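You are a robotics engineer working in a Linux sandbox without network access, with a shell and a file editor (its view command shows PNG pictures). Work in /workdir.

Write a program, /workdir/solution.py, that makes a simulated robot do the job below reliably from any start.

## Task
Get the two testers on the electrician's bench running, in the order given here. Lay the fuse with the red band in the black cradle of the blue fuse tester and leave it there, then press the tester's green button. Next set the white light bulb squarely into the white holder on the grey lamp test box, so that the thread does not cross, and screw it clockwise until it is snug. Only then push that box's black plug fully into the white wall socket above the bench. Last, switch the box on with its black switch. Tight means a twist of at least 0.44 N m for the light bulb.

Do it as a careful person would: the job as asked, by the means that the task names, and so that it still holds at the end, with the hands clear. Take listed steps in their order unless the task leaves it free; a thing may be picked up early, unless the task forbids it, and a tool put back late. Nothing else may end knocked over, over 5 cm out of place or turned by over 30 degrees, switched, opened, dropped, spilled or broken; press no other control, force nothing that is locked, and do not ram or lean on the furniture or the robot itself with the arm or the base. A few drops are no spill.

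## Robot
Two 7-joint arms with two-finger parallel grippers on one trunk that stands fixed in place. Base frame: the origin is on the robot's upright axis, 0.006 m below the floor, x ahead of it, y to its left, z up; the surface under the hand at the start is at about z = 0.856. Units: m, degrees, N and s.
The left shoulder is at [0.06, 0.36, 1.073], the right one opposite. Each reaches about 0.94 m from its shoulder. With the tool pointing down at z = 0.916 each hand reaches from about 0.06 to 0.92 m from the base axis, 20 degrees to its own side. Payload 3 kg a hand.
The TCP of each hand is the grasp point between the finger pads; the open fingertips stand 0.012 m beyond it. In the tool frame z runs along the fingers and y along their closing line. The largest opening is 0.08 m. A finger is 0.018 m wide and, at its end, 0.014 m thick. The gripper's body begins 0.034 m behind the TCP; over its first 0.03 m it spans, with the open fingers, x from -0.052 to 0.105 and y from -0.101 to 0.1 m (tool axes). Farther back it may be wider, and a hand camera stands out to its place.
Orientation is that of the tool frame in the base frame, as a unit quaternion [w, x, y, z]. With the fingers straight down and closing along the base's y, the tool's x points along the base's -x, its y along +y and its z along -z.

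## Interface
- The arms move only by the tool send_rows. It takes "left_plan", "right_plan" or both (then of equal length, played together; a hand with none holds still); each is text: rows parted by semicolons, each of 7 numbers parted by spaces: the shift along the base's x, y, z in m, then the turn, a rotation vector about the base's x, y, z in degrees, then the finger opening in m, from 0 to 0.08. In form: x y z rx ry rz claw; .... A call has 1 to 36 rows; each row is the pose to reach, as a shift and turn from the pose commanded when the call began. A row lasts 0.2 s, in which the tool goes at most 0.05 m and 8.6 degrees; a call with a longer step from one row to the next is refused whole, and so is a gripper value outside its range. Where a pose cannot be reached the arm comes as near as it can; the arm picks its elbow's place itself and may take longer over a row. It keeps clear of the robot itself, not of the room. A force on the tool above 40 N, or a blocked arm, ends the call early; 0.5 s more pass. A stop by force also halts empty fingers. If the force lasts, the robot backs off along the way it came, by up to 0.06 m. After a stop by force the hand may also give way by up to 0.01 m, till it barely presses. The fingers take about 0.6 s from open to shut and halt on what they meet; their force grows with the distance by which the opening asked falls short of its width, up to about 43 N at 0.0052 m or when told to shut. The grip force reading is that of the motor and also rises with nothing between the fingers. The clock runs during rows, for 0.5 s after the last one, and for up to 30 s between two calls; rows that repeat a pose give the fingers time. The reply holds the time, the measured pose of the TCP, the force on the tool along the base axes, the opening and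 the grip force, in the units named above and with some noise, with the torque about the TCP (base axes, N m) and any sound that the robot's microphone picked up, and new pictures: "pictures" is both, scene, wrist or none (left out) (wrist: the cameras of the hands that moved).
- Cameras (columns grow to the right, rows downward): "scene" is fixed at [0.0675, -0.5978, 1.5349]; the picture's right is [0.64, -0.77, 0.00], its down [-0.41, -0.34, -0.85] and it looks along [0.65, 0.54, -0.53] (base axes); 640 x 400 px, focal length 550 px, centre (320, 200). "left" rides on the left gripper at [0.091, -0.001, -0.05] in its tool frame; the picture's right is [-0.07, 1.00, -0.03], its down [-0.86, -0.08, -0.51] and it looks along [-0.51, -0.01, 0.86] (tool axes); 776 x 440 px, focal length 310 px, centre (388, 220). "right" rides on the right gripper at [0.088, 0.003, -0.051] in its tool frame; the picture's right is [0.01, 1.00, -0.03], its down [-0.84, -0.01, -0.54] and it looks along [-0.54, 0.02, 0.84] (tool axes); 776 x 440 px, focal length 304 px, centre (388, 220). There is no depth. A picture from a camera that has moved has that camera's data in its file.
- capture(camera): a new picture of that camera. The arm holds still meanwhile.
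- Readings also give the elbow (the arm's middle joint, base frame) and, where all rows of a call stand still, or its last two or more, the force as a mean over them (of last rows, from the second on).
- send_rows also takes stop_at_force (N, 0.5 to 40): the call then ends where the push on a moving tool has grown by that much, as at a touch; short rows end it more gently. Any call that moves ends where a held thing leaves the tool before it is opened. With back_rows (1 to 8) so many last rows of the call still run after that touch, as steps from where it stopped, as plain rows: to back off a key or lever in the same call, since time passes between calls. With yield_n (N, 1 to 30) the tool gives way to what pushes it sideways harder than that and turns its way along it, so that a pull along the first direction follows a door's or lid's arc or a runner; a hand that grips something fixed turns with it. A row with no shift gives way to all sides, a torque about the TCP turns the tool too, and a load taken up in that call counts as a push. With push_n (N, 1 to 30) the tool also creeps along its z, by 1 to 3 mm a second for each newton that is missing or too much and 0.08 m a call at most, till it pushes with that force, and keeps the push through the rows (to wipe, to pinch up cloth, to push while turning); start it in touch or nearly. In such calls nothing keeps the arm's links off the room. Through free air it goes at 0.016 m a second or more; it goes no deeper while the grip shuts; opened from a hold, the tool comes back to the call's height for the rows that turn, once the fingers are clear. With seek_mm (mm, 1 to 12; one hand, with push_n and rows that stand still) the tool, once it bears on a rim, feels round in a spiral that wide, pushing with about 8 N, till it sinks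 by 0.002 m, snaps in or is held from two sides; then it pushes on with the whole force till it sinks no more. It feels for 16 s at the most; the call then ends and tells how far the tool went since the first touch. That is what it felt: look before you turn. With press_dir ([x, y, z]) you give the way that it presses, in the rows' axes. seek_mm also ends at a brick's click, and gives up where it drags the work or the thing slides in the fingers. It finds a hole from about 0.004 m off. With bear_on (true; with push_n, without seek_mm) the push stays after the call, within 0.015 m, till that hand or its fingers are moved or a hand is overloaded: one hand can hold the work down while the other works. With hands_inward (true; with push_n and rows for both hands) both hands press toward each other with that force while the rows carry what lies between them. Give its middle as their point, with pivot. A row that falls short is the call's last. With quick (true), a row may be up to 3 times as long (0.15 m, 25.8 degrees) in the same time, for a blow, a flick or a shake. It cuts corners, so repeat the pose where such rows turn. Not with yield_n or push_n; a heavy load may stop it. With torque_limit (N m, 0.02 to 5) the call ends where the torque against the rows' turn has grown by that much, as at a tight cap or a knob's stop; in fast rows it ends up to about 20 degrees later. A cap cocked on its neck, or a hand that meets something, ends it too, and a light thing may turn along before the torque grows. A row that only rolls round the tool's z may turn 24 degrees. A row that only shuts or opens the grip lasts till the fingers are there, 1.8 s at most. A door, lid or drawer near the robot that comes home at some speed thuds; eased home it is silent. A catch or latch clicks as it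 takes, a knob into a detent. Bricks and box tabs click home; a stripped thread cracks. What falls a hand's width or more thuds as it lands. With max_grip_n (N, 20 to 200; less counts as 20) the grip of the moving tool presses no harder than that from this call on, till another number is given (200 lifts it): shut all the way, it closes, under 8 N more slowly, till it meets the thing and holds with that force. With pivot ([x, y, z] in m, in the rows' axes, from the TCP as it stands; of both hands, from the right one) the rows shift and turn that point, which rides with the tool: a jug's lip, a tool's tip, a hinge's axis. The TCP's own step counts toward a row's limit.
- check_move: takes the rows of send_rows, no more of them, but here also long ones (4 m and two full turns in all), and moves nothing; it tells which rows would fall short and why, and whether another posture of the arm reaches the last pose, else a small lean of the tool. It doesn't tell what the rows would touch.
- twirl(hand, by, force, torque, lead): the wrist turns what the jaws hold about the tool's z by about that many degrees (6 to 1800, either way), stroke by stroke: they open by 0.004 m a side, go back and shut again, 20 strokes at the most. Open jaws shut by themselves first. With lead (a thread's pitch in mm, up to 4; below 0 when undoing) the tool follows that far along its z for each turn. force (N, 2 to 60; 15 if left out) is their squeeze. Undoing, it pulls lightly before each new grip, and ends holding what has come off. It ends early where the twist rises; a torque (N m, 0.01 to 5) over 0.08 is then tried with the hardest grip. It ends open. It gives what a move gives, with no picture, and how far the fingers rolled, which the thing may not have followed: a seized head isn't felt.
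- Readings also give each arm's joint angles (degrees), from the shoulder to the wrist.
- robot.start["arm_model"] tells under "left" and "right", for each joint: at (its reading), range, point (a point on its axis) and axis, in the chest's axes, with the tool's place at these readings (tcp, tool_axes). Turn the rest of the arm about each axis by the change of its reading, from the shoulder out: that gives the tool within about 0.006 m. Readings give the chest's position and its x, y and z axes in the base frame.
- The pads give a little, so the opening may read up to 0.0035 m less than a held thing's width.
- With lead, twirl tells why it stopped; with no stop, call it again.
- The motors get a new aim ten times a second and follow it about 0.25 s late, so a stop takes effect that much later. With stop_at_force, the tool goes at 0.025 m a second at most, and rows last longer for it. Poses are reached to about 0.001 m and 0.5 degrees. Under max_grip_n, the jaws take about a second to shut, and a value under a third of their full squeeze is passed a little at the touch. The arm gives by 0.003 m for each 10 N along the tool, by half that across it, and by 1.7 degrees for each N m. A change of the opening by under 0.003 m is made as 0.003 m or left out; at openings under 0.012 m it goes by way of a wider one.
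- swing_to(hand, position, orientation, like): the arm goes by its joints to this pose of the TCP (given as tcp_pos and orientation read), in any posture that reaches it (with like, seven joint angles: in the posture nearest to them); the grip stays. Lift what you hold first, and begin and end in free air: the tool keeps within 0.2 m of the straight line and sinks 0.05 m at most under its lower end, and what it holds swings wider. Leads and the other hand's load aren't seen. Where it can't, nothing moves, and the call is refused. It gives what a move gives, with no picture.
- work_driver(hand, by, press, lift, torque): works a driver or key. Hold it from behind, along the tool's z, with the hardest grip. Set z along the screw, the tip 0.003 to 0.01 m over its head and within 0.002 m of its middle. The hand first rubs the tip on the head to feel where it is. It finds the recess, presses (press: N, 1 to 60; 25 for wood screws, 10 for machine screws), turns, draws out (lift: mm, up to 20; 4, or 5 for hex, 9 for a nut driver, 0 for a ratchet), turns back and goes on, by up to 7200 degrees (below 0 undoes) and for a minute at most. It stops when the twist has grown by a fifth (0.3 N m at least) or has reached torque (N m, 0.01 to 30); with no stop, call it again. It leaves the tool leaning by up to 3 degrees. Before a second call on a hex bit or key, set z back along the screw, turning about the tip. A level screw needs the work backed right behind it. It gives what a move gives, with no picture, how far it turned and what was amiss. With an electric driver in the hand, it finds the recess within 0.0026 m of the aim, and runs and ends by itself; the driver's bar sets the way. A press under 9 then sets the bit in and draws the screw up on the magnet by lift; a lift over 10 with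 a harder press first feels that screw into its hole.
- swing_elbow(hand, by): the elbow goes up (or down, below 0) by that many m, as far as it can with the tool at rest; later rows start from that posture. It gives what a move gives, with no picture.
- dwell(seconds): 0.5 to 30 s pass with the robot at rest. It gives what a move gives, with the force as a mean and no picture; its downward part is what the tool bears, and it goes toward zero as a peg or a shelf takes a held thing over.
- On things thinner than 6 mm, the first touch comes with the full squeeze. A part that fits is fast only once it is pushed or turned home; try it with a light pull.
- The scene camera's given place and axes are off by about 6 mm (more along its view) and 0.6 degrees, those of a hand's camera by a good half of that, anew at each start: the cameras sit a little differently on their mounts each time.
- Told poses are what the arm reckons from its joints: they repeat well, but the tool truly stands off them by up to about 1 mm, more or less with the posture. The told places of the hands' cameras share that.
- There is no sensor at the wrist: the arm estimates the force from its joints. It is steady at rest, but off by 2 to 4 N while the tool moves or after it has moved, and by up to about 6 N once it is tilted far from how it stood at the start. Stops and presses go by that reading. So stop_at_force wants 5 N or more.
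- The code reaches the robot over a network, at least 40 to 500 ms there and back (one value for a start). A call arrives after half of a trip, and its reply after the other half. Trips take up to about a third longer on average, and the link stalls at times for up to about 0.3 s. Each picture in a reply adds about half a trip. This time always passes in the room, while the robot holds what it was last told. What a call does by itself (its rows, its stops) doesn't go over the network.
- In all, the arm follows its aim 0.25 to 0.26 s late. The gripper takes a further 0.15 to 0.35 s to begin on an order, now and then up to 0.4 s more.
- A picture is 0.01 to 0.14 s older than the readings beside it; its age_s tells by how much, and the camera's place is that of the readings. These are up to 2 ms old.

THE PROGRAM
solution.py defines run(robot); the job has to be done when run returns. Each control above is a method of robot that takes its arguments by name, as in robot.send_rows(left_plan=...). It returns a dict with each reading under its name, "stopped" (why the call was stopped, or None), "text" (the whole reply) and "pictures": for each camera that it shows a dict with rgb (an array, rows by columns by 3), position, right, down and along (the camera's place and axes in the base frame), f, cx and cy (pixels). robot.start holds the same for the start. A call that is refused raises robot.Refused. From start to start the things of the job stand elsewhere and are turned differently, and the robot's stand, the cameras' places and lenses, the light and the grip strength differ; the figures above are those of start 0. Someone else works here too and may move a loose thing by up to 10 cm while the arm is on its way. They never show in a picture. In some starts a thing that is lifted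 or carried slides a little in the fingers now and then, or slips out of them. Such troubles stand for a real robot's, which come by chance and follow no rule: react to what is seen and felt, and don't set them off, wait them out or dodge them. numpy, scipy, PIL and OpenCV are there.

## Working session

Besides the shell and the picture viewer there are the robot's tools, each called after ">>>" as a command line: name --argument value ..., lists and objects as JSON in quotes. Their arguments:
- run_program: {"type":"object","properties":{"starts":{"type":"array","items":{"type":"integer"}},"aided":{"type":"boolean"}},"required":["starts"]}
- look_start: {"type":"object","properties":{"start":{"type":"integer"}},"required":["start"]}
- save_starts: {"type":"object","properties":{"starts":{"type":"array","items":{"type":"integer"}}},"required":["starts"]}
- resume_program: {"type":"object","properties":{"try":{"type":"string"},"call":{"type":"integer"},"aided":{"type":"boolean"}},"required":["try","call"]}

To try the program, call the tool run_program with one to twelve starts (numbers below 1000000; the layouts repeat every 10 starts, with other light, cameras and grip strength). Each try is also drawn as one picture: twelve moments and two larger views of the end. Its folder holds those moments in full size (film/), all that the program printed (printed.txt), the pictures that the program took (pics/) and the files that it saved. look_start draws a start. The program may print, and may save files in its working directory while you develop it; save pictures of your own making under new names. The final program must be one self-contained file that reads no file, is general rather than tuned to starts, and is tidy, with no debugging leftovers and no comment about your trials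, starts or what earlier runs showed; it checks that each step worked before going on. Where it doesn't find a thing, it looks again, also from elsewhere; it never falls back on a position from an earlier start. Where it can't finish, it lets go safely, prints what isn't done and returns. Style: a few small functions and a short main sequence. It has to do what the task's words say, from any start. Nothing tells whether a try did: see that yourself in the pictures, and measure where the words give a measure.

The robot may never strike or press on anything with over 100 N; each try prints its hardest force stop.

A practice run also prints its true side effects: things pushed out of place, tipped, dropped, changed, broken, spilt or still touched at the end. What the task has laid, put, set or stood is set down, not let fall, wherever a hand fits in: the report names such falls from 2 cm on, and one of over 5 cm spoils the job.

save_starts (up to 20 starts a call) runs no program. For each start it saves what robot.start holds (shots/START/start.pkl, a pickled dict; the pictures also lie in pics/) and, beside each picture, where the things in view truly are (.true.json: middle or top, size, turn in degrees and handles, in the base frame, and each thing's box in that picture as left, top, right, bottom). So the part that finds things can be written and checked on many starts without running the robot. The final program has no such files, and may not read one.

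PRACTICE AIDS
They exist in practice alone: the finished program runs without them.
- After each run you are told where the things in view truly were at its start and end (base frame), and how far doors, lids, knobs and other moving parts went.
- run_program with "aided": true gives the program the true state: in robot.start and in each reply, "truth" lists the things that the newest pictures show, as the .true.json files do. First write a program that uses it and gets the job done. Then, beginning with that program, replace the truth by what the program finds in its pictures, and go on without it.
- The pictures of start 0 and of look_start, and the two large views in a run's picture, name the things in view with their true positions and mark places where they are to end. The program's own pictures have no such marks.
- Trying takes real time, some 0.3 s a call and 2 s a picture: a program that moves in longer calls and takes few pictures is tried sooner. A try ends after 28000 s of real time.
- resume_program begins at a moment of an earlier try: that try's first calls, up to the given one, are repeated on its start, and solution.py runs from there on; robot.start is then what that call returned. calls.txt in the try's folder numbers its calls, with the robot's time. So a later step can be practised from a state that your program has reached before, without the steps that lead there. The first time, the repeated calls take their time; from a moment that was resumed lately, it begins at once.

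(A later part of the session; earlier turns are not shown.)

```bash
cd /workdir && wc -l dev/src/*.py && cat dev/mk && cat dev/pp
```

```text
  110 dev/src/a_head.py
  190 dev/src/b_vision.py
   92 dev/src/bb_things.py
  287 dev/src/c_arm.py
  352 dev/src/d_bench.py
  279 dev/src/e_steps.py
 1310 total
#!/bin/bash
# usage: dev/mk [extra files]  -> solution.py (with debug hooks);  dev/mk final -> clean
cd /workdir; if [ "$1" = final ]; then cat dev/src/a_* dev/src/b_* dev/src/bb_* dev/src/[c-e]_* > solution.py; else cat dev/src/a_* dev/src/b_* dev/src/bb_* dev/src/[c-e]_* "$@" dev/dbg.py dev/dbg2.py > solution.py; fi; python3 -B -c "import solution"
#!/bin/bash
# usage: dev/pp STEPS cases...   (offline planner on two cores)
s=$1; shift; printf '%s\n' "$@" | timeout ${T:-560} xargs -P2 -n1 python3 /workdir/dev/plan.py $s 2>&1 | grep -v "^ \|^Trace"
```

```bash
cd /workdir && cat dev/src/a_head.py dev/src/c_arm.py
```

```text
"""Test a fuse, then fit a bulb into the lamp test box, plug the box in and switch it on.

Poses are 4 x 4 matrices in the base frame. Things are found by fitting their outlines
to the hand cameras' pictures; moves are chosen against a simple model of the room.
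"""
from collections import namedtuple
from collections.abc import Callable
from contextlib import suppress
from copy import copy
from dataclasses import dataclass
from functools import cache, partial
from itertools import cycle, islice, product

import cv2
import numpy as np
from scipy.spatial import ConvexHull
from scipy.spatial.transform import Rotation


class Failed(Exception):
    """An attempt at a step did not work."""


class Blocked(Failed):
    """No clear way was found for a move."""


# ---------------------------------------------------------------- geometry

def pose(place=(0, 0, 0), axes=np.eye(3)):
    matrix = np.eye(4)
    matrix[:3, :3], matrix[:3, 3] = axes, place
    return matrix


def shift(x=0.0, y=0.0, z=0.0):
    return pose((x, y, z))


def turn(x=0.0, y=0.0, z=0.0):
    """A turn by a rotation vector in degrees."""
    return pose(axes=cv2.Rodrigues(np.radians([x, y, z]))[0])


def lean(heading, pitch=0.0, roll=0.0):
    """The tool pointing down, its fingers raised by pitch toward the heading."""
    return turn(z=heading) @ turn(y=180 - pitch) @ turn(z=roll)


def place(frame):
    return frame[..., :3, 3]


def heading(vector):
    return np.degrees(np.arctan2(vector[1], vector[0]))


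def apply(frame, points):
    return np.asarray(points) @ frame[:3, :3].T + frame[:3, 3]


def inverse(frame):
    return pose(-frame[:3, :3].T @ frame[:3, 3], frame[:3, :3].T)


def length(vectors):
    return np.linalg.norm(vectors, axis=-1)


def angle(one, other):
    return np.degrees(np.arctan2(length(np.cross(one, other)), np.dot(one, other)))


def difference(start, end):
    """The shift and the rotation vector (degrees) that lead from start to end."""
    spin = Rotation.from_matrix(end[:3, :3] @ start[:3, :3].T).as_rotvec(degrees=True)
    return place(end) - place(start), spin


def line(poses, step=0.03, degrees=8.0):
    """Closely spaced poses along straight lines through the given ones, the first left out."""
    path = []
    for start, end in zip(poses, poses[1:]):
        move, spin = difference(start, end)
        count = int(max(length(move) / step, length(spin) / degrees)) + 1
        path += [pose(place(start) + part * move, (turn(*part * spin) @ start)[:3, :3])
                 for part in np.arange(1, count + 1) / count]
    return path


def lattice(low, high, spacing=1.0):
    """Points that fill a block, its corners among them."""
    axes = [np.linspace(a, b, int(np.ceil((b - a) / spacing)) + 1) for a, b in zip(low, high)]
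    return np.stack(np.meshgrid(*axes), -1).reshape(-1, 3)


def lathe(profile, sides=24):
    """Points on a body of revolution about z, from (radius, height) pairs."""
    angles = (np.arange(sides) + 0.5) * 2 * np.pi / sides
    return np.array([(r * np.cos(a), r * np.sin(a), z) for r, z in profile for a in angles])


def rounded(low, high, radius):
    """Points on the corners of a block with rounded edges."""
    middle, half = np.add(low, high) / 2, np.subtract(high, low) / 2
    octant = lattice((0, 0, 0), (1, 1, 1), 2)[1:]
    corner = half - radius + radius * octant / length(octant)[:, None]
    return np.vstack([middle + signs * corner for signs in product((-1, 1), repeat=3)])


# ---------------------------------------------------------------- clearance

def balls(points, radius=0.0):
    return np.insert(np.asarray(points, float), 3, radius, axis=-1)


BOTTOM = np.array([0, 0, 1, -1])  # gives a sphere's lowest height
CAMERA = np.array([0.09, 0, -0.05])
HAND = np.vstack([
    balls(lattice((-0.01, -0.092, -0.1), (0.01, 0.092, -0.044), 0.024), 0.009),
    balls(lattice((-0.052, -0.016, -0.085), (-0.032, 0.016, -0.044))),
    balls([(0.093, 0, -0.068), (0.06, 0, -0.085)], 0.021),
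    balls([(-0.04, -0.04, -0.127), (-0.055, -0.055, -0.127)], 0.028),
    balls([(0, 0, z) for z in np.linspace(-0.265, -0.125, 6)], 0.048)])


def swept(spheres, path):
    """Spheres that ride on the tool, for each pose of a path."""
    path = np.asarray(path)
    return balls(spheres[:, :3] @ path[:, :3, :3].swapaxes(1, 2) + place(path)[:, None], spheres[:, 3])


def hand(opening):
    return np.vstack([HAND, *map(balls, fingers(opening, FINGER_ROOT))])


def clearance(spheres, blocks):
    """The smallest gap between spheres (x, y, z, radius) and blocks (frame, low, high)."""
    frames, low, high = map(np.array, zip(*blocks))
    spheres = spheres.reshape(-1, 4)
    local = frames[:, :3, :3].swapaxes(1, 2) @ (spheres.T[:3] - frames[:, :3, 3:])
    out = np.maximum(low[..., None] - local, local - high[..., None])
    return np.min(np.linalg.norm(np.maximum(out, 0), axis=1) + np.minimum(out.max(1), 0) - spheres[:, 3])


def hand_clearance(path, opening, blocks):
    """The gap that the hand keeps along a path; the fingertips may come closer."""
    tips = balls(np.vstack(fingers(opening, FINGER_TIP - (0, 0, 0.004))))
    return min(clearance(swept(hand(opening), path), blocks), 4 * clearance(swept(tips, path), blocks))


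# ---------------------------------------------------------------- arms

Option = namedtuple("Option", "cost poses opening hold", defaults=[0.08, None])
TIGHTEST_ELBOW = np.radians(163)
EASY_POSTURE = np.radians([0, 20, 0, 100, 0, 55, 0])
SEED_POSTURES = EASY_POSTURE + np.radians([50, 20, 80, 20, 160, 40, 170]) * np.random.default_rng(0).uniform(-1, 1, (60, 7))


class Chain:
    """An arm's kinematics, for many postures at once: each is a row of joint angles in radians."""

    def __init__(self, model, chest):
        self.zero = np.radians(model["at"])
        self.low, self.high = np.radians(model["range"]).T
        self.high[3] = min(self.high[3], TIGHTEST_ELBOW)
        self.tool = chest @ pose(model["tcp"], np.transpose(model["tool_axes"]))
        self.hinges = [chest @ pose(point, Rotation.align_vectors(axis, (0, 0, 1))[0].as_matrix())
                       for point, axis in zip(model["point"], model["axis"])]
        self.links = [inverse(one) @ other for one, other in zip(self.hinges, self.hinges[1:] + [self.tool])]

    def forward(self, postures):
        """The frames of the seven joints, each with its axis along z, and of the tool."""
        frames = [np.tile(self.hinges[0], (len(postures), 1, 1))]
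        for link, change in zip(self.links, np.transpose(postures - self.zero)):
            spin = np.tile(np.eye(4), (len(postures), 1, 1))
            spin[:, :2, :2] = np.transpose([[np.cos(change), np.sin(change)], [-np.sin(change), np.cos(change)]])
            frames.append(frames[-1] @ spin @ link)
        return np.array(frames)

    def solve(self, goal, postures, rounds=25):
        """Postures near the given ones that reach the goal, and which of them do."""
        for _ in range(rounds):
            frames = self.forward(postures)
            axes, tools = frames[:7, :, :3, 2], frames[7]
            reached = np.abs(goal - tools).max((1, 2)) < 5e-4
            if reached.all():
                break
            error = np.c_[place(goal - tools), np.cross(tools[:, :3, :3], goal[:3, :3], axis=-2).sum(2) / 2]
            motions = np.dstack([np.cross(axes, place(tools - frames[:7])), axes]).swapaxes(0, 1)
            unstopped = self.step(postures, motions, error) != postures
            postures = self.step(postures, motions * unstopped[..., None], error)
        return postures, reached

    def step(self, postures, motions, error):
        """One damped step against the tool's error, within the joints' limits."""
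        change = motions @ np.linalg.solve(motions.swapaxes(1, 2) @ motions + 1e-4 * np.eye(6), error[..., None])
        change = change[..., 0] / np.maximum(1, np.abs(change).max(1) / 0.4)
        return np.clip(postures + change, self.low + 0.06, self.high - 0.06)

    def eased(self, postures):
        """Postures drawn a little way back from the joints' limits."""
        return 0.7 * postures + 0.3 * np.clip(postures, self.low + 0.45, self.high - 0.45)

    def follow(self, path, firsts):
        """The series of postures that follow a path on from each of the first ones, as far as they can."""
        series = np.array(firsts)[:, None]
        for goal in path:
            if len(series):
                postures, reached = self.solve(goal, self.eased(series[:, -1]), 8)
                smooth = np.abs(postures - series[:, -1]).max(1) < 0.5
                series = np.hstack([series, postures[:, None]])[reached & smooth]
        return series

    def limbs(self, postures):
        """Spheres round the elbow, the forearm and the wrist."""
        elbow, wrist = self.forward(postures)[[3, 5]]
        return np.hstack([balls(np.linspace(place(elbow), place(wrist), 6, axis=1), 0.075),
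                          swept(balls([(0, 0, -0.07), (0, 0, 0.07)], 0.055), wrist)])

    def strain(self, postures):
        """A cost that grows near joint limits, near full stretch and with joint travel."""
        slack = np.minimum(postures - self.low, self.high - postures).min(0)
        slack[3] = min(slack[3], postures[:, 3].min() - 0.6)
        awkward = np.abs(postures - EASY_POSTURE)[:, [0, 2, 4]].mean()
        travel = np.abs(np.diff(postures, axis=0)).sum()
        return 3 * np.maximum(0.3 - slack, 0).sum() + 0.5 * awkward + 0.03 * travel


class Arm:
    """One arm with its gripper and its camera."""

    def __init__(self, robot, side):
        self.robot, self.side = robot, side
        chest = pose(robot.start["chest position"], np.transpose(robot.start["chest axes"]))
        self.chain = Chain(robot.start["arm_model"][side], chest)
        self.random = np.random.default_rng(0)
        self.mount_error = np.eye(4)
        self.opening = 0.08
        self.sounds = ""
        self.load, self.way_back = None, []
        self.read(robot.start, UPRIGHT)

    def read(self, reply, aim):
        """Take over the readings after a move to an aim; tell whether it ran to its end."""
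        w, x, y, z = reply[self.side + "_orientation"]
        self.tool = pose(reply[self.side + "_tcp_pos"], Rotation.from_quat([x, y, z, w]).as_matrix())
        self.joints = np.radians(reply[self.side + "_joint angles"])
        self.width = reply[self.side + "_gripper_width"]
        move, spin = difference(self.tool, aim)
        self.aim = self.tool if reply["stopped"] or length(move) > 0.01 or length(spin) > 4 else aim
        self.sounds += str(reply.get("heard", ""))
        return not reply["stopped"]

    def play(self, path, **limits):
        for first in range(0, len(path), 36):
            goals = path[first:first + 36]
            rows = [np.r_[(*difference(self.aim, goal), self.opening)] for goal in goals]
            plan = "; ".join(" ".join(f"{value:.5f}" for value in row) for row in rows)
            if not self.read(self.robot.send_rows(**{self.side + "_plan": plan}, **limits), goals[-1]):
                return False
        return True

    def move(self, *poses, step=0.03, degrees=7.0):
        """Go through the poses in straight lines."""
        if not self.play(line([self.aim, *poses], step, degrees)):
            raise Failed(f"the {self.side} hand was stopped on its way")

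    def feel(self, goal, force, step=0.002):
        """Go slowly toward the goal; tell whether a touch ended the move."""
        return not self.play(line([self.aim, goal], step), stop_at_force=force)

    def grip(self, opening):
        self.opening = opening
        self.play([self.aim] * 4)

    def picture(self):
        picture = self.robot.capture(camera=self.side)["pictures"][self.side]
        told = pose(picture["position"], np.transpose([picture[axis] for axis in ("right", "down", "along")]))
        return View(picture, self.tool @ self.mount_error @ inverse(self.tool) @ told)

    def look(self):
        """A picture with the fingers blanked out."""
        view = self.picture()
        for finger in fingers(self.width - 0.001, 1.1 * np.vstack([FINGER_TIP, FINGER_ROOT])):
            view.hide(apply(self.tool, finger))
        return view

    def calibrate(self):
        """Correct the camera's place by where it sees the open finger pads."""
        views = [self.picture()]
        match = best_of(PADS.fit(self.tool @ pose(offset), views, (8, 8, 8, 0.5, 0, 0.5), 20)
                        for offset in lattice((-0.004,) * 3, (0.004,) * 3))
        if not match:
            raise Failed(f"the {self.side} camera does not see the fingers")
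        self.mount_error = inverse(match.frame) @ self.tool @ self.mount_error

    def body(self, postures):
        """Spheres round the hand and the arm in these postures."""
        spheres = np.vstack([hand(self.width), *map(balls, fingers(self.width, FINGER_TIP))])
        return np.hstack([swept(spheres, self.chain.forward(postures)[7]), self.chain.limbs(postures)])

    def choose(self, options, blocks, from_here=False, margin=0.003, wanted=0.02, patience=25):
        """The best option that is in reach and keeps the margin from the blocks, with the postures along it."""
        def crowding(gap):
            return 5 * max(0, 1 - gap / wanted) ** 3 if gap > margin else np.inf

        def penalty(option, path):
            return option.cost + crowding(hand_clearance(path, option.opening, blocks))

        def strain(postures):
            return self.chain.strain(postures) + 0.04 * np.abs(postures[0] - self.joints).sum()

        @cache
        def reach(*goal):
            postures, reached = self.chain.solve(np.reshape(goal, (4, 4)), SEED_POSTURES)
            return [joints for joints in postures[reached] if clearance(self.chain.limbs([joints]), blocks) > margin]

        @cache
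        def fits(opening, *goal):
            return hand_clearance([np.reshape(goal, (4, 4))], opening, blocks) > margin

        best, best_cost, tried = None, np.inf, 0
        options = [option for option in options if fits(option.opening, *option.poses[-1].flat)]
        for least, option in sorted(((penalty(o, o.poses), o) for o in options), key=lambda entry: entry[0]):
            if least + 0.4 >= best_cost or best and tried >= patience:
                break
            if not from_here and not all(reach(*option.poses[end].flat) for end in (0, -1)):
                continue
            start, firsts = (self.tool, [self.joints]) if from_here else (option.poses[0], reach(*option.poses[0].flat))
            path = line([start, *option.poses])
            cost = penalty(option, path)
            tried += cost < best_cost < np.inf
            for postures in sorted(self.chain.follow(path, firsts) if cost < best_cost else [], key=strain):
                if cost + strain(postures) < best_cost:
                    total = cost + strain(postures) + crowding(clearance(self.chain.limbs(postures), blocks) / 2)
                    if total < best_cost:
                        best, best_cost = (option, postures), total
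        if best is None:
            raise Blocked(f"the {self.side} hand finds no clear way")
        return best

    def route(self, goal, blocks, height):
        """Postures by which to swing to the goal: close to the blocks or below the height only near the ends."""
        def free(start, end):
            postures = joint_line([start, end], 0.06)
            spheres, away = self.body(postures), rigour * length(place(self.chain.forward(postures)[7]) - tips)
            high = (spheres @ BOTTOM).min(1) > np.min(lows - 0.025 + 0.5 * away, 0, initial=height)
            spheres[..., 3] += np.min(gaps - 0.004 + 0.08 * away, 0, initial=0.025)[:, None]
            return high.all() and clearance(spheres, blocks) > 0

        ends = [self.joints, goal]
        tips = place(self.chain.forward(ends)[7])[:, None]
        lows = (self.body(ends) @ BOTTOM).min(1, keepdims=True)
        gaps = np.array([[clearance(spheres, blocks)] for spheres in self.body(ends)])
        outward, inward = trees = [[[end]] for end in ends]
        for tree, rigour in zip(cycle(trees), np.geomspace(1, 0.1, 1500)):
            if free(outward[-1][-1], inward[-1][-1]):
                return joint_line(shortcut(outward[-1] + inward[-1][::-1], free), 0.9)
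            branch = tree[self.random.integers(len(tree))]
            tree += [branch + [joints] for joints in self.stray(branch[-1]) if free(branch[-1], joints)]
        raise Blocked(f"the {self.side} arm finds no clear way")

    def stray(self, joints):
        """A few random postures between the given one and the free space before the trunk."""
        tool = self.chain.forward([joints])[7, 0]
        aside = (self.random.uniform((0.3, -0.5, 1.0), (0.5, 0.4, 1.4)) - place(tool)) * self.random.random(3) ** 2
        tool = pose(aside) @ tool @ turn(*self.random.normal(0, 8, 3))
        postures, reached = self.chain.solve(tool, self.chain.eased(self.random.normal(joints, 0.4, (3, 7))))
        return postures[reached]

    def swing(self, postures):
        """Go through the postures; where one is refused, take the same way in a posture of the arm's choice."""
        for joints, tool in zip(postures, self.chain.forward(postures)[7]):
            x, y, z, w = Rotation.from_matrix(tool[:3, :3]).as_quat().tolist()
            try:
                reply = self.robot.swing_to(hand=self.side, position=place(tool).tolist(), orientation=[w, x, y, z],
                                            like=np.degrees(joints).tolist())
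            except self.robot.Refused:
                self.move(*self.chain.forward(joint_line([self.joints, joints], 0.1))[7])
            else:
                if not self.read(reply, tool):
                    raise Failed(f"the {self.side} arm was stopped on its way")


def joint_line(stops, step):
    """Postures at most a step apart through the given ones, the first left out."""
    return [joints for start, end in zip(stops, stops[1:])
            for joints in np.linspace(start, end, int(np.abs(end - start).max() / step) + 2)[1:]]


def shortcut(stops, free):
    """The stops without those that can be skipped."""
    last = next((n for n in range(len(stops) - 1, 1, -1) if free(stops[0], stops[n])), 1)
    return stops[:1] + shortcut(stops[last:], free) if stops else []
```

```bash
cd /workdir && cat dev/src/d_bench.py
```

```text
# ---------------------------------------------------------------- the bench

# Blocks to keep clear of, from the bench top below the socket: x into the wall, y to the left.
FURNITURE = {
    "bench": ((-0.58, -0.35, -0.5), (0.05, 0.97, 0)),
    "back wall": ((0.04, -1, -1), (1, 2, 2)),
    "side wall": ((-2, -1.5, -1), (1, -0.39, 2)),
    "drawer cabinet": ((-0.185, 0.14, 0.35), (0.1, 0.76, 0.64)),
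    "parts bin": ((-0.52, -0.265, 0), (-0.31, -0.1, 0.072)),
    "socket plates": ((-0.54, 0.015, 0), (-0.325, 0.185, 0.02)),
    "back boxes": ((-0.54, 0.22, 0), (-0.357, 0.406, 0.035)),
    "junction boxes": ((-0.16, 0.464, 0), (0.05, 0.74, 0.028)),
    "tape rolls": ((-0.205, 0.745, 0), (0.05, 0.97, 0.04)),
}
TRUNK = ((-0.3, -0.25, 0), (0.12, 0.25, 1.2))
LOOKOUTS = {"left": [(-0.35, 0.57), (-0.25, 0.4), (-0.45, 0.7)], "right": [(-0.2, 0.2), (-0.15, -0.05), (-0.25, 0.35)]}


class Bench:
    """What is known of the workplace. One arm works at it while the other one rests."""

    def __init__(self, robot):
        self.arm, self.idle = Arm(robot, "right"), Arm(robot, "left")
        self.mishaps = Failed, robot.Refused
        self.lookouts = {side: cycle(spots) for side, spots in LOOKOUTS.items()}
        self.ground = None
        self.frames, self.first_frames = {}, {}
        self.margin = 0.003
        self.screwed = 0

    def use(self, side):
        if self.arm.side != side:
            self.park()
            self.arm, self.idle = self.idle, self.arm
        return self.arm

    def park(self):
        self.begin([Option(0, [rest_pose(self.arm)])])

    def toward_wall(self, frame, by):
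        return pose(by * self.ground[:3, 0]) @ frame

    def furniture(self, *without):
        return [(self.ground, *corners) for name, corners in FURNITURE.items() if name not in without]

    def blocks(self, *without):
        """All that the arm has to keep clear of, the given things left out."""
        limbs = self.idle.body([self.idle.joints])[0, :, :3]
        blocks = [(UPRIGHT, *TRUNK), (UPRIGHT, limbs.min(0) - 0.07, limbs.max(0) + 0.07)]
        blocks += self.furniture(*without)
        return blocks + [(frame, *MM * np.array(corners)) for thing, frame in self.frames.items()
                         if thing not in without for corners in thing.bulk]

    def begin(self, options, *without, wanted=0.02):
        """Choose one of the options, in which the given things may be touched, and swing to its first pose."""
        option, postures = self.arm.choose(options, self.blocks(*without), wanted=wanted)
        self.arm.swing(self.arm.route(postures[0], self.blocks(), self.ground[2, 3] + 0.14))
        if option.opening != self.arm.opening:
            self.arm.grip(option.opening)
        return option

    def allows(self, plan, frames=(), margin=0.003):
        """Whether a plan could be made with this margin, if things had these other frames."""
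        imagined = copy(self)
        imagined.frames, imagined.margin = self.frames | dict(frames), margin
        try:
            plan(imagined)
        except Blocked:
            return False
        return True

    def look_at(self, target, distance, pitch, count, *without):
        """Pictures of a place from different sides."""
        tools = {(side, rise, far): pose(target) @ lean(side, pitch + rise) @ stand_off(distance + far)
                 for side, rise, far in product(range(-75, 91, 15), range(-15, 46, 15), (0, 0.05, 0.1))}
        eyes = {key: apply(tool, CAMERA) - target for key, tool in tools.items()}
        blocks, views = self.blocks(*without), []
        hidden = {key: clearance(balls(target + np.outer(np.linspace(0.25, 1, 16), eye)), blocks) < 0.02
                  for key, eye in eyes.items()}
        for _ in range(count):
            options = []
            for (side, rise, far), tool in tools.items():
                apart = min([55] + [angle(eyes[side, rise, far], place(view.camera) - target) for view in views])
                cost = abs(side + 20) / 90 + abs(rise) / 40 + 12 * far - apart / 20 + 4 * hidden[side, rise, far]
                options.append(Option(cost, [tool]))
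            self.begin(options, wanted=0.04)
            views.append(self.arm.look())
        return views

    def notice(self, things, views, middle, reach):
        """Note where the pictures show these things, within reach of a place."""
        def possible(frame):
            return clearance(balls([place(frame)]), self.furniture("bench")) > 0.004

        middle = apply(inverse(self.ground), middle)[:2]
        low, high = np.clip([middle - reach, middle + reach], (-0.55, -0.3), (-0.02, 0.92))
        for thing in things:
            known = [self.frames.pop(thing)] if thing in self.frames else []
            guesses = list(filter(possible, [*known, *thing.guesses(views, self.ground, low, high)]))
            match = guesses and thing.fit(views, guesses)
            if match and possible(match.frame):
                self.frames[thing] = match.frame

    def survey(self, *things):
        """Look over the arm's side of the bench till these things are found."""
        for _ in LOOKOUTS[self.arm.side]:
            missing = [thing for thing in things if thing not in self.frames]
            if missing:
                middle = apply(self.ground, (*next(self.lookouts[self.arm.side]), 0.1))
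                self.notice(missing, self.look_at(middle, 0.33, 0, 2), middle, 0.28)

    def locate(self, thing, pitch=0, count=2, beside=()):
        """Find a thing and measure from close by where it is, and which other things lie beside it."""
        for _ in range(3):
            self.survey(thing)
            if thing in self.frames:
                middle = place(self.frames[thing])
                self.notice([thing, *beside], self.look_at(middle, 0.2, pitch, count, thing), middle, 0.057)
                if thing in self.frames and length(place(self.frames[thing]) - middle) < 0.04:
                    return self.frames[thing]
        raise Failed(f"the {thing.name} is nowhere to be seen")

    def confirm(self, thing, view):
        """A thing's frame as corrected by one more picture, which has to show it still there."""
        match = thing.shape.fit(self.frames[thing], [view], np.minimum(thing.slack, (2, 2, 1, 0.5, 0.5, 1)), 14)
        if match.support < 0.25:
            raise Failed(f"the {thing.name} is no longer where it was")
        return match.frame


def rest_pose(arm):
    return shift(0.34, 0.42 if arm.side == "left" else -0.42, 1.25) @ lean(0, 15)


def stand_off(distance):
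    """The tool's shift from a place that its camera sees from this distance, clear of the fingers."""
    return shift(*distance * np.array([0.42, 0, -0.91]) - CAMERA)


# ---------------------------------------------------------------- carrying

def raised(frame, by):
    return shift(z=by) @ frame


def grips_from(frame, headings, pitches, opening, back=0.05, cost=0):
    """Ways to bring the fingers round a frame's origin."""
    holds = [(frame @ lean(side, pitch), cost + abs(pitch) / 40) for side, pitch in product(headings, pitches)]
    return [Option(cost, [hold @ shift(z=-back), hold], opening, hold) for hold, cost in holds]


def plug_grips(holds, rolls):
    """Ways to grip the plug; where the hand is rolled, the squeeze rolls the plug square to it."""
    return [grip._replace(poses=grip.poses @ turn(x=roll))
            for (cost, aside, headings, opening), height, roll in product(holds, (0.004, 0.011), rolls)
            for grip in grips_from(shift(aside, 0, height), headings, range(-50, 51, 10), opening,
                                   cost=cost + 100 * height + abs(roll) / 8)]


FUSE_GRIPS = (grips_from(shift(z=0.007), (0, 180), range(-50, 51, 10), 0.028)
              + grips_from(shift(z=0.007), (90, 270), range(-50, 51, 10), 0.06, cost=1))
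BULB_GRIPS = grips_from(UPRIGHT, range(0, 360, 30), range(0, 71, 10), 0.08, 0.07)
BOX_GRIPS = grips_from(shift(z=-0.006), range(0, 360, 30), range(-40, 41, 20), 0.06)
PLUG_HOLDS = [(0, 0, (90, 270), 0.054), (3, 0, (40, 140, 220, 320), 0.068),  # by its sides or its corners
              (3, 0.016, (0, 180), 0.058), (3, -0.016, (0, 180), 0.058)]  # by its ends, beside the cord
SIDE_GRIPS = plug_grips(PLUG_HOLDS[:1], [0])
PLUG_GRIPS = plug_grips(PLUG_HOLDS[:2], [0]) + plug_grips(PLUG_HOLDS[:1], (-14, -7, 7, 14))
ALL_PLUG_GRIPS = plug_grips(PLUG_HOLDS, range(-14, 15, 7))


@dataclass
class Errand:
    """A thing to be taken with one of the grips and brought along one of its ways."""
    thing: Thing
    grips: list
    ways: Callable  # gives the ways on from the bench and the thing's frame
    touching: int = 0  # in so many last poses of a way the thing touches its target
    lift: float = 0.012

    def free_ways(self, bench, frame):
        spheres, blocks = self.thing.surface(), bench.blocks(self.thing, "bench")
        needed = min(0.002, clearance(swept(spheres, [frame]), blocks) - 0.002)
        return [way for way in self.ways(bench, frame) if needed < clearance(
            swept(spheres, line([frame, frame, *way.poses[:-self.touching or None]])), blocks)]

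    def options(self, bench):
        frame, blocks = bench.frames[self.thing], bench.blocks(self.thing)
        grips = [grip for grip in self.grips if hand_clearance(frame @ grip.poses, grip.opening, blocks) > 0]
        lifted = raised(frame, self.lift)
        return [Option(cost + way.cost, [*frame @ poses, lifted @ poses[1], *way.poses @ hold], opening, hold)
                for (cost, poses, opening, hold), way in product(grips, grips and self.free_ways(bench, lifted))]

    def plan(self, bench):
        bench.arm.choose(self.options(bench), bench.blocks(self.thing), margin=bench.margin, patience=0)

    def fetch(self, bench):
        """Pick the thing up and carry it."""
        arm, thing, way = bench.arm, self.thing, bench.begin(self.options(bench), self.thing)
        goal = bench.confirm(thing, arm.look()) @ inverse(bench.frames[thing]) @ way.poses[1]
        if arm.feel(goal, 9) and length(place(goal - arm.tool)) > 0.005:
            raise Failed(f"something is in the way of the {thing.name}")
        arm.grip(0)
        arm.load, arm.way_back = (thing, way.hold), []
        arm.move(raised(arm.aim, self.lift), step=0.005)
        return self.carry(bench)

    def carry(self, bench):
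        """Bring the thing along the best way, up to the poses in which it touches; return these."""
        arm, frame = bench.arm, check_load(bench.arm)[0].frame
        options = [Option(way.cost, way.poses @ arm.load[1], arm.width + 0.01) for way in self.free_ways(bench, frame)]
        way, postures = arm.choose(options, bench.blocks(self.thing), from_here=True, margin=0)
        first, last = np.split(way.poses, [len(way.poses) - self.touching])
        for joints in postures[len(line([arm.tool, *first])):0:-2][::-1]:
            arm.way_back.append(arm.joints)
            arm.swing([joints])
        return last @ inverse(arm.load[1])


def check_load(arm):
    """See how the load sits between the fingers; return its match and the picture with it blanked out."""
    (thing, grip), view = arm.load, arm.look()
    if arm.width < 0.012:
        raise Failed(f"the {thing.name} is not in the hand")
    match = thing.fit_in_hand(view, arm.tool, grip)
    arm.load = thing, inverse(match.frame) @ arm.tool
    view.hide(apply(match.frame, thing.shape.samples[:, :3]))
    return match, view


def insert(bench, target, seat, force, short):
    """Push the load along its axis into a seat on the target, trying round it while it stops too short."""
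    arm, seat = bench.arm, inverse(bench.frames[target]) @ seat
    for aside in [(0, 0, 0), *lathe([(0.002, 0)], 6)]:
        match, view = check_load(arm)
        if match.support < 0.22:
            raise Failed(f"the {arm.load[0].name} sits askew in the hand")
        goal, grip = bench.confirm(target, view) @ seat @ pose(aside), arm.load[1]
        arm.move(goal @ shift(z=0.026) @ grip, step=0.005, degrees=3)
        touched = arm.feel(goal @ shift(z=-0.005 - 0.0004 * force) @ grip, force)
        if touched and (inverse(goal) @ arm.tool @ inverse(grip))[2, 3] < short:
            return
        arm.move(goal @ shift(z=0.028) @ grip, step=0.005)
    raise Failed(f"the {arm.load[0].name} does not go into the {target.name}")


def let_go(bench):
    thing, grip = bench.arm.load
    bench.frames[thing], bench.arm.load = bench.arm.tool @ inverse(grip), None
    withdraw(bench, thing)


def withdraw(bench, *without):
    """Open the fingers a little and draw them back from what they were at."""
    arm = bench.arm
    arm.grip(min(0.08, arm.width + 0.016))
    options = [Option(abs(up) * 10 - back * 20, [raised(arm.aim @ shift(z=-back), up)], arm.width)
               for back, up in product((0.07, 0.05, 0.03), (0, 0.02, -0.02))]
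    arm.move(*arm.choose(options, bench.blocks(*without), from_here=True, margin=-0.003, wanted=0.01)[0].poses, step=0.015)


def press(bench, thing, spot, pitches, forces, sound):
    """Push with shut fingers on a spot of a thing, harder each time till the sound comes; tell whether it did."""
    arm, frame, spot = bench.arm, bench.frames[thing], raised(spot, 0.012)
    way = bench.begin(grips_from(frame @ spot, range(0, 360, 30), pitches, 0, 0.035), thing)
    frame, touch = bench.confirm(thing, arm.look()), inverse(frame) @ way.poses[1]
    arm.move(frame @ raised(touch, 0.012), step=0.01)
    arm.sounds = ""
    for force in forces:
        if sound not in arm.sounds:
            arm.feel(frame @ raised(touch, -0.024), force)
    arm.move(frame @ raised(touch, 0.012), way.poses[0], step=0.01)
    return sound in arm.sounds


# ---------------------------------------------------------------- making way

def stood(frame, spot, more):
    """A frame set upright on a spot and turned by some more degrees."""
    return pose(spot) @ turn(z=heading(frame[:, 0]) + more)


def cord_span(box, plug):
    """How much cord it takes from the box to the plug, round the box's corner if need be."""
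    end = apply(inverse(box) @ plug, (0, -0.05, 0)) - CORD
    corner = np.array([0, np.copysign(0.08, end[1]) if end[0] < -0.02 and end[2] < 0.05 else 0, 0])
    return length(corner) + length(end - corner)


def open_places(bench, thing, reach=1, degrees=0):
    """Frames within reach of its present one in which a thing could stand freely, the handiest first."""
    frame, blocks, spheres, ends = bench.frames[thing], bench.blocks(thing, "bench"), thing.surface(), []
    spots = apply(raised(bench.ground, thing.rests[0][0]), lattice((-0.27, -0.2, 0), (-0.06, 0.8, 0), 0.03))
    for spot, more in product(spots[length(spots - place(frame)) < reach], range(-degrees, degrees + 1, 30)):
        gap = clearance(swept(spheres, [stood(frame, spot, more)]), blocks)
        if gap > 0.015:
            ends.append((60 * length(spot - place(frame)) ** 2 + abs(more) / 60 + 0.4 / (gap + 0.02), spot, more))
    return [stood(frame, spot, more) for _, spot, more in sorted(ends, key=lambda entry: entry[0])]


def ways_up(bench, frame, heights):
    """Ways to these heights above the bench: straight, or by way of a place farther from the wall."""
    lows = [bench.toward_wall(frame, -away) for away in (0, 0.05, 0.11)]
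    return [[low, raised(low, bench.ground[2, 3] + height - low[2, 3])] for low, height in product(lows, heights)]


def ways_down(ends, bench, frame):
    return [Option(rank / 4 + 5 * lift, [*stops, raised(end, lift), raised(end, 0.01)])
            for (rank, end), lift in product(enumerate(ends), (0.015, 0.08))
            for stops in ways_up(bench, frame, [end[2, 3] - bench.ground[2, 3] + lift])]


def set_down(bench):
    bench.arm.feel(raised(bench.arm.aim, -0.016), 6)
    let_go(bench)


def make_way(bench, plan, thing, grips, places, springs=()):
    """While a plan is blocked, move the thing to a place with which it is not, if possible however it springs back."""
    def ample(count, *changes):
        ends = (end for end in places(bench) if all(
            bench.allows(plan, {thing: spare}, 0.008)
            for spare in (*(end @ change for change in changes), bench.toward_wall(end, 0.005), end)))
        return list(islice(ends, count))[-6:]

    side = bench.arm.side
    for count in (6, 12, 18):
        if bench.allows(plan):
            return
        frame, ends = bench.frames[thing], ample(count, *springs) or ample(count)
        tilt = inverse(stood(frame, place(frame), 0)) @ frame
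        bench.use("right")
        Errand(thing, grips, partial(ways_down, [*ends, *(end @ tilt for end in ends)])).fetch(bench)
        set_down(bench)
        bench.locate(thing, 10, 3)
        bench.use(side)


def recover(bench):
    """After a mishap, put back what the hand holds and draw it back."""
    arm = bench.arm
    if arm.load and arm.width > 0.012:
        thing = arm.load[0]
        while arm.way_back:
            arm.swing([arm.way_back.pop()])
        with suppress(Blocked):
            Errand(thing, [], partial(ways_down, [bench.frames[thing]])).carry(bench)
        set_down(bench)
    arm.load = None
    if bench.frames and clearance(balls([place(arm.tool)]), bench.blocks()) < 0.03:
        withdraw(bench, FUSE, BULB, PLUG)
```

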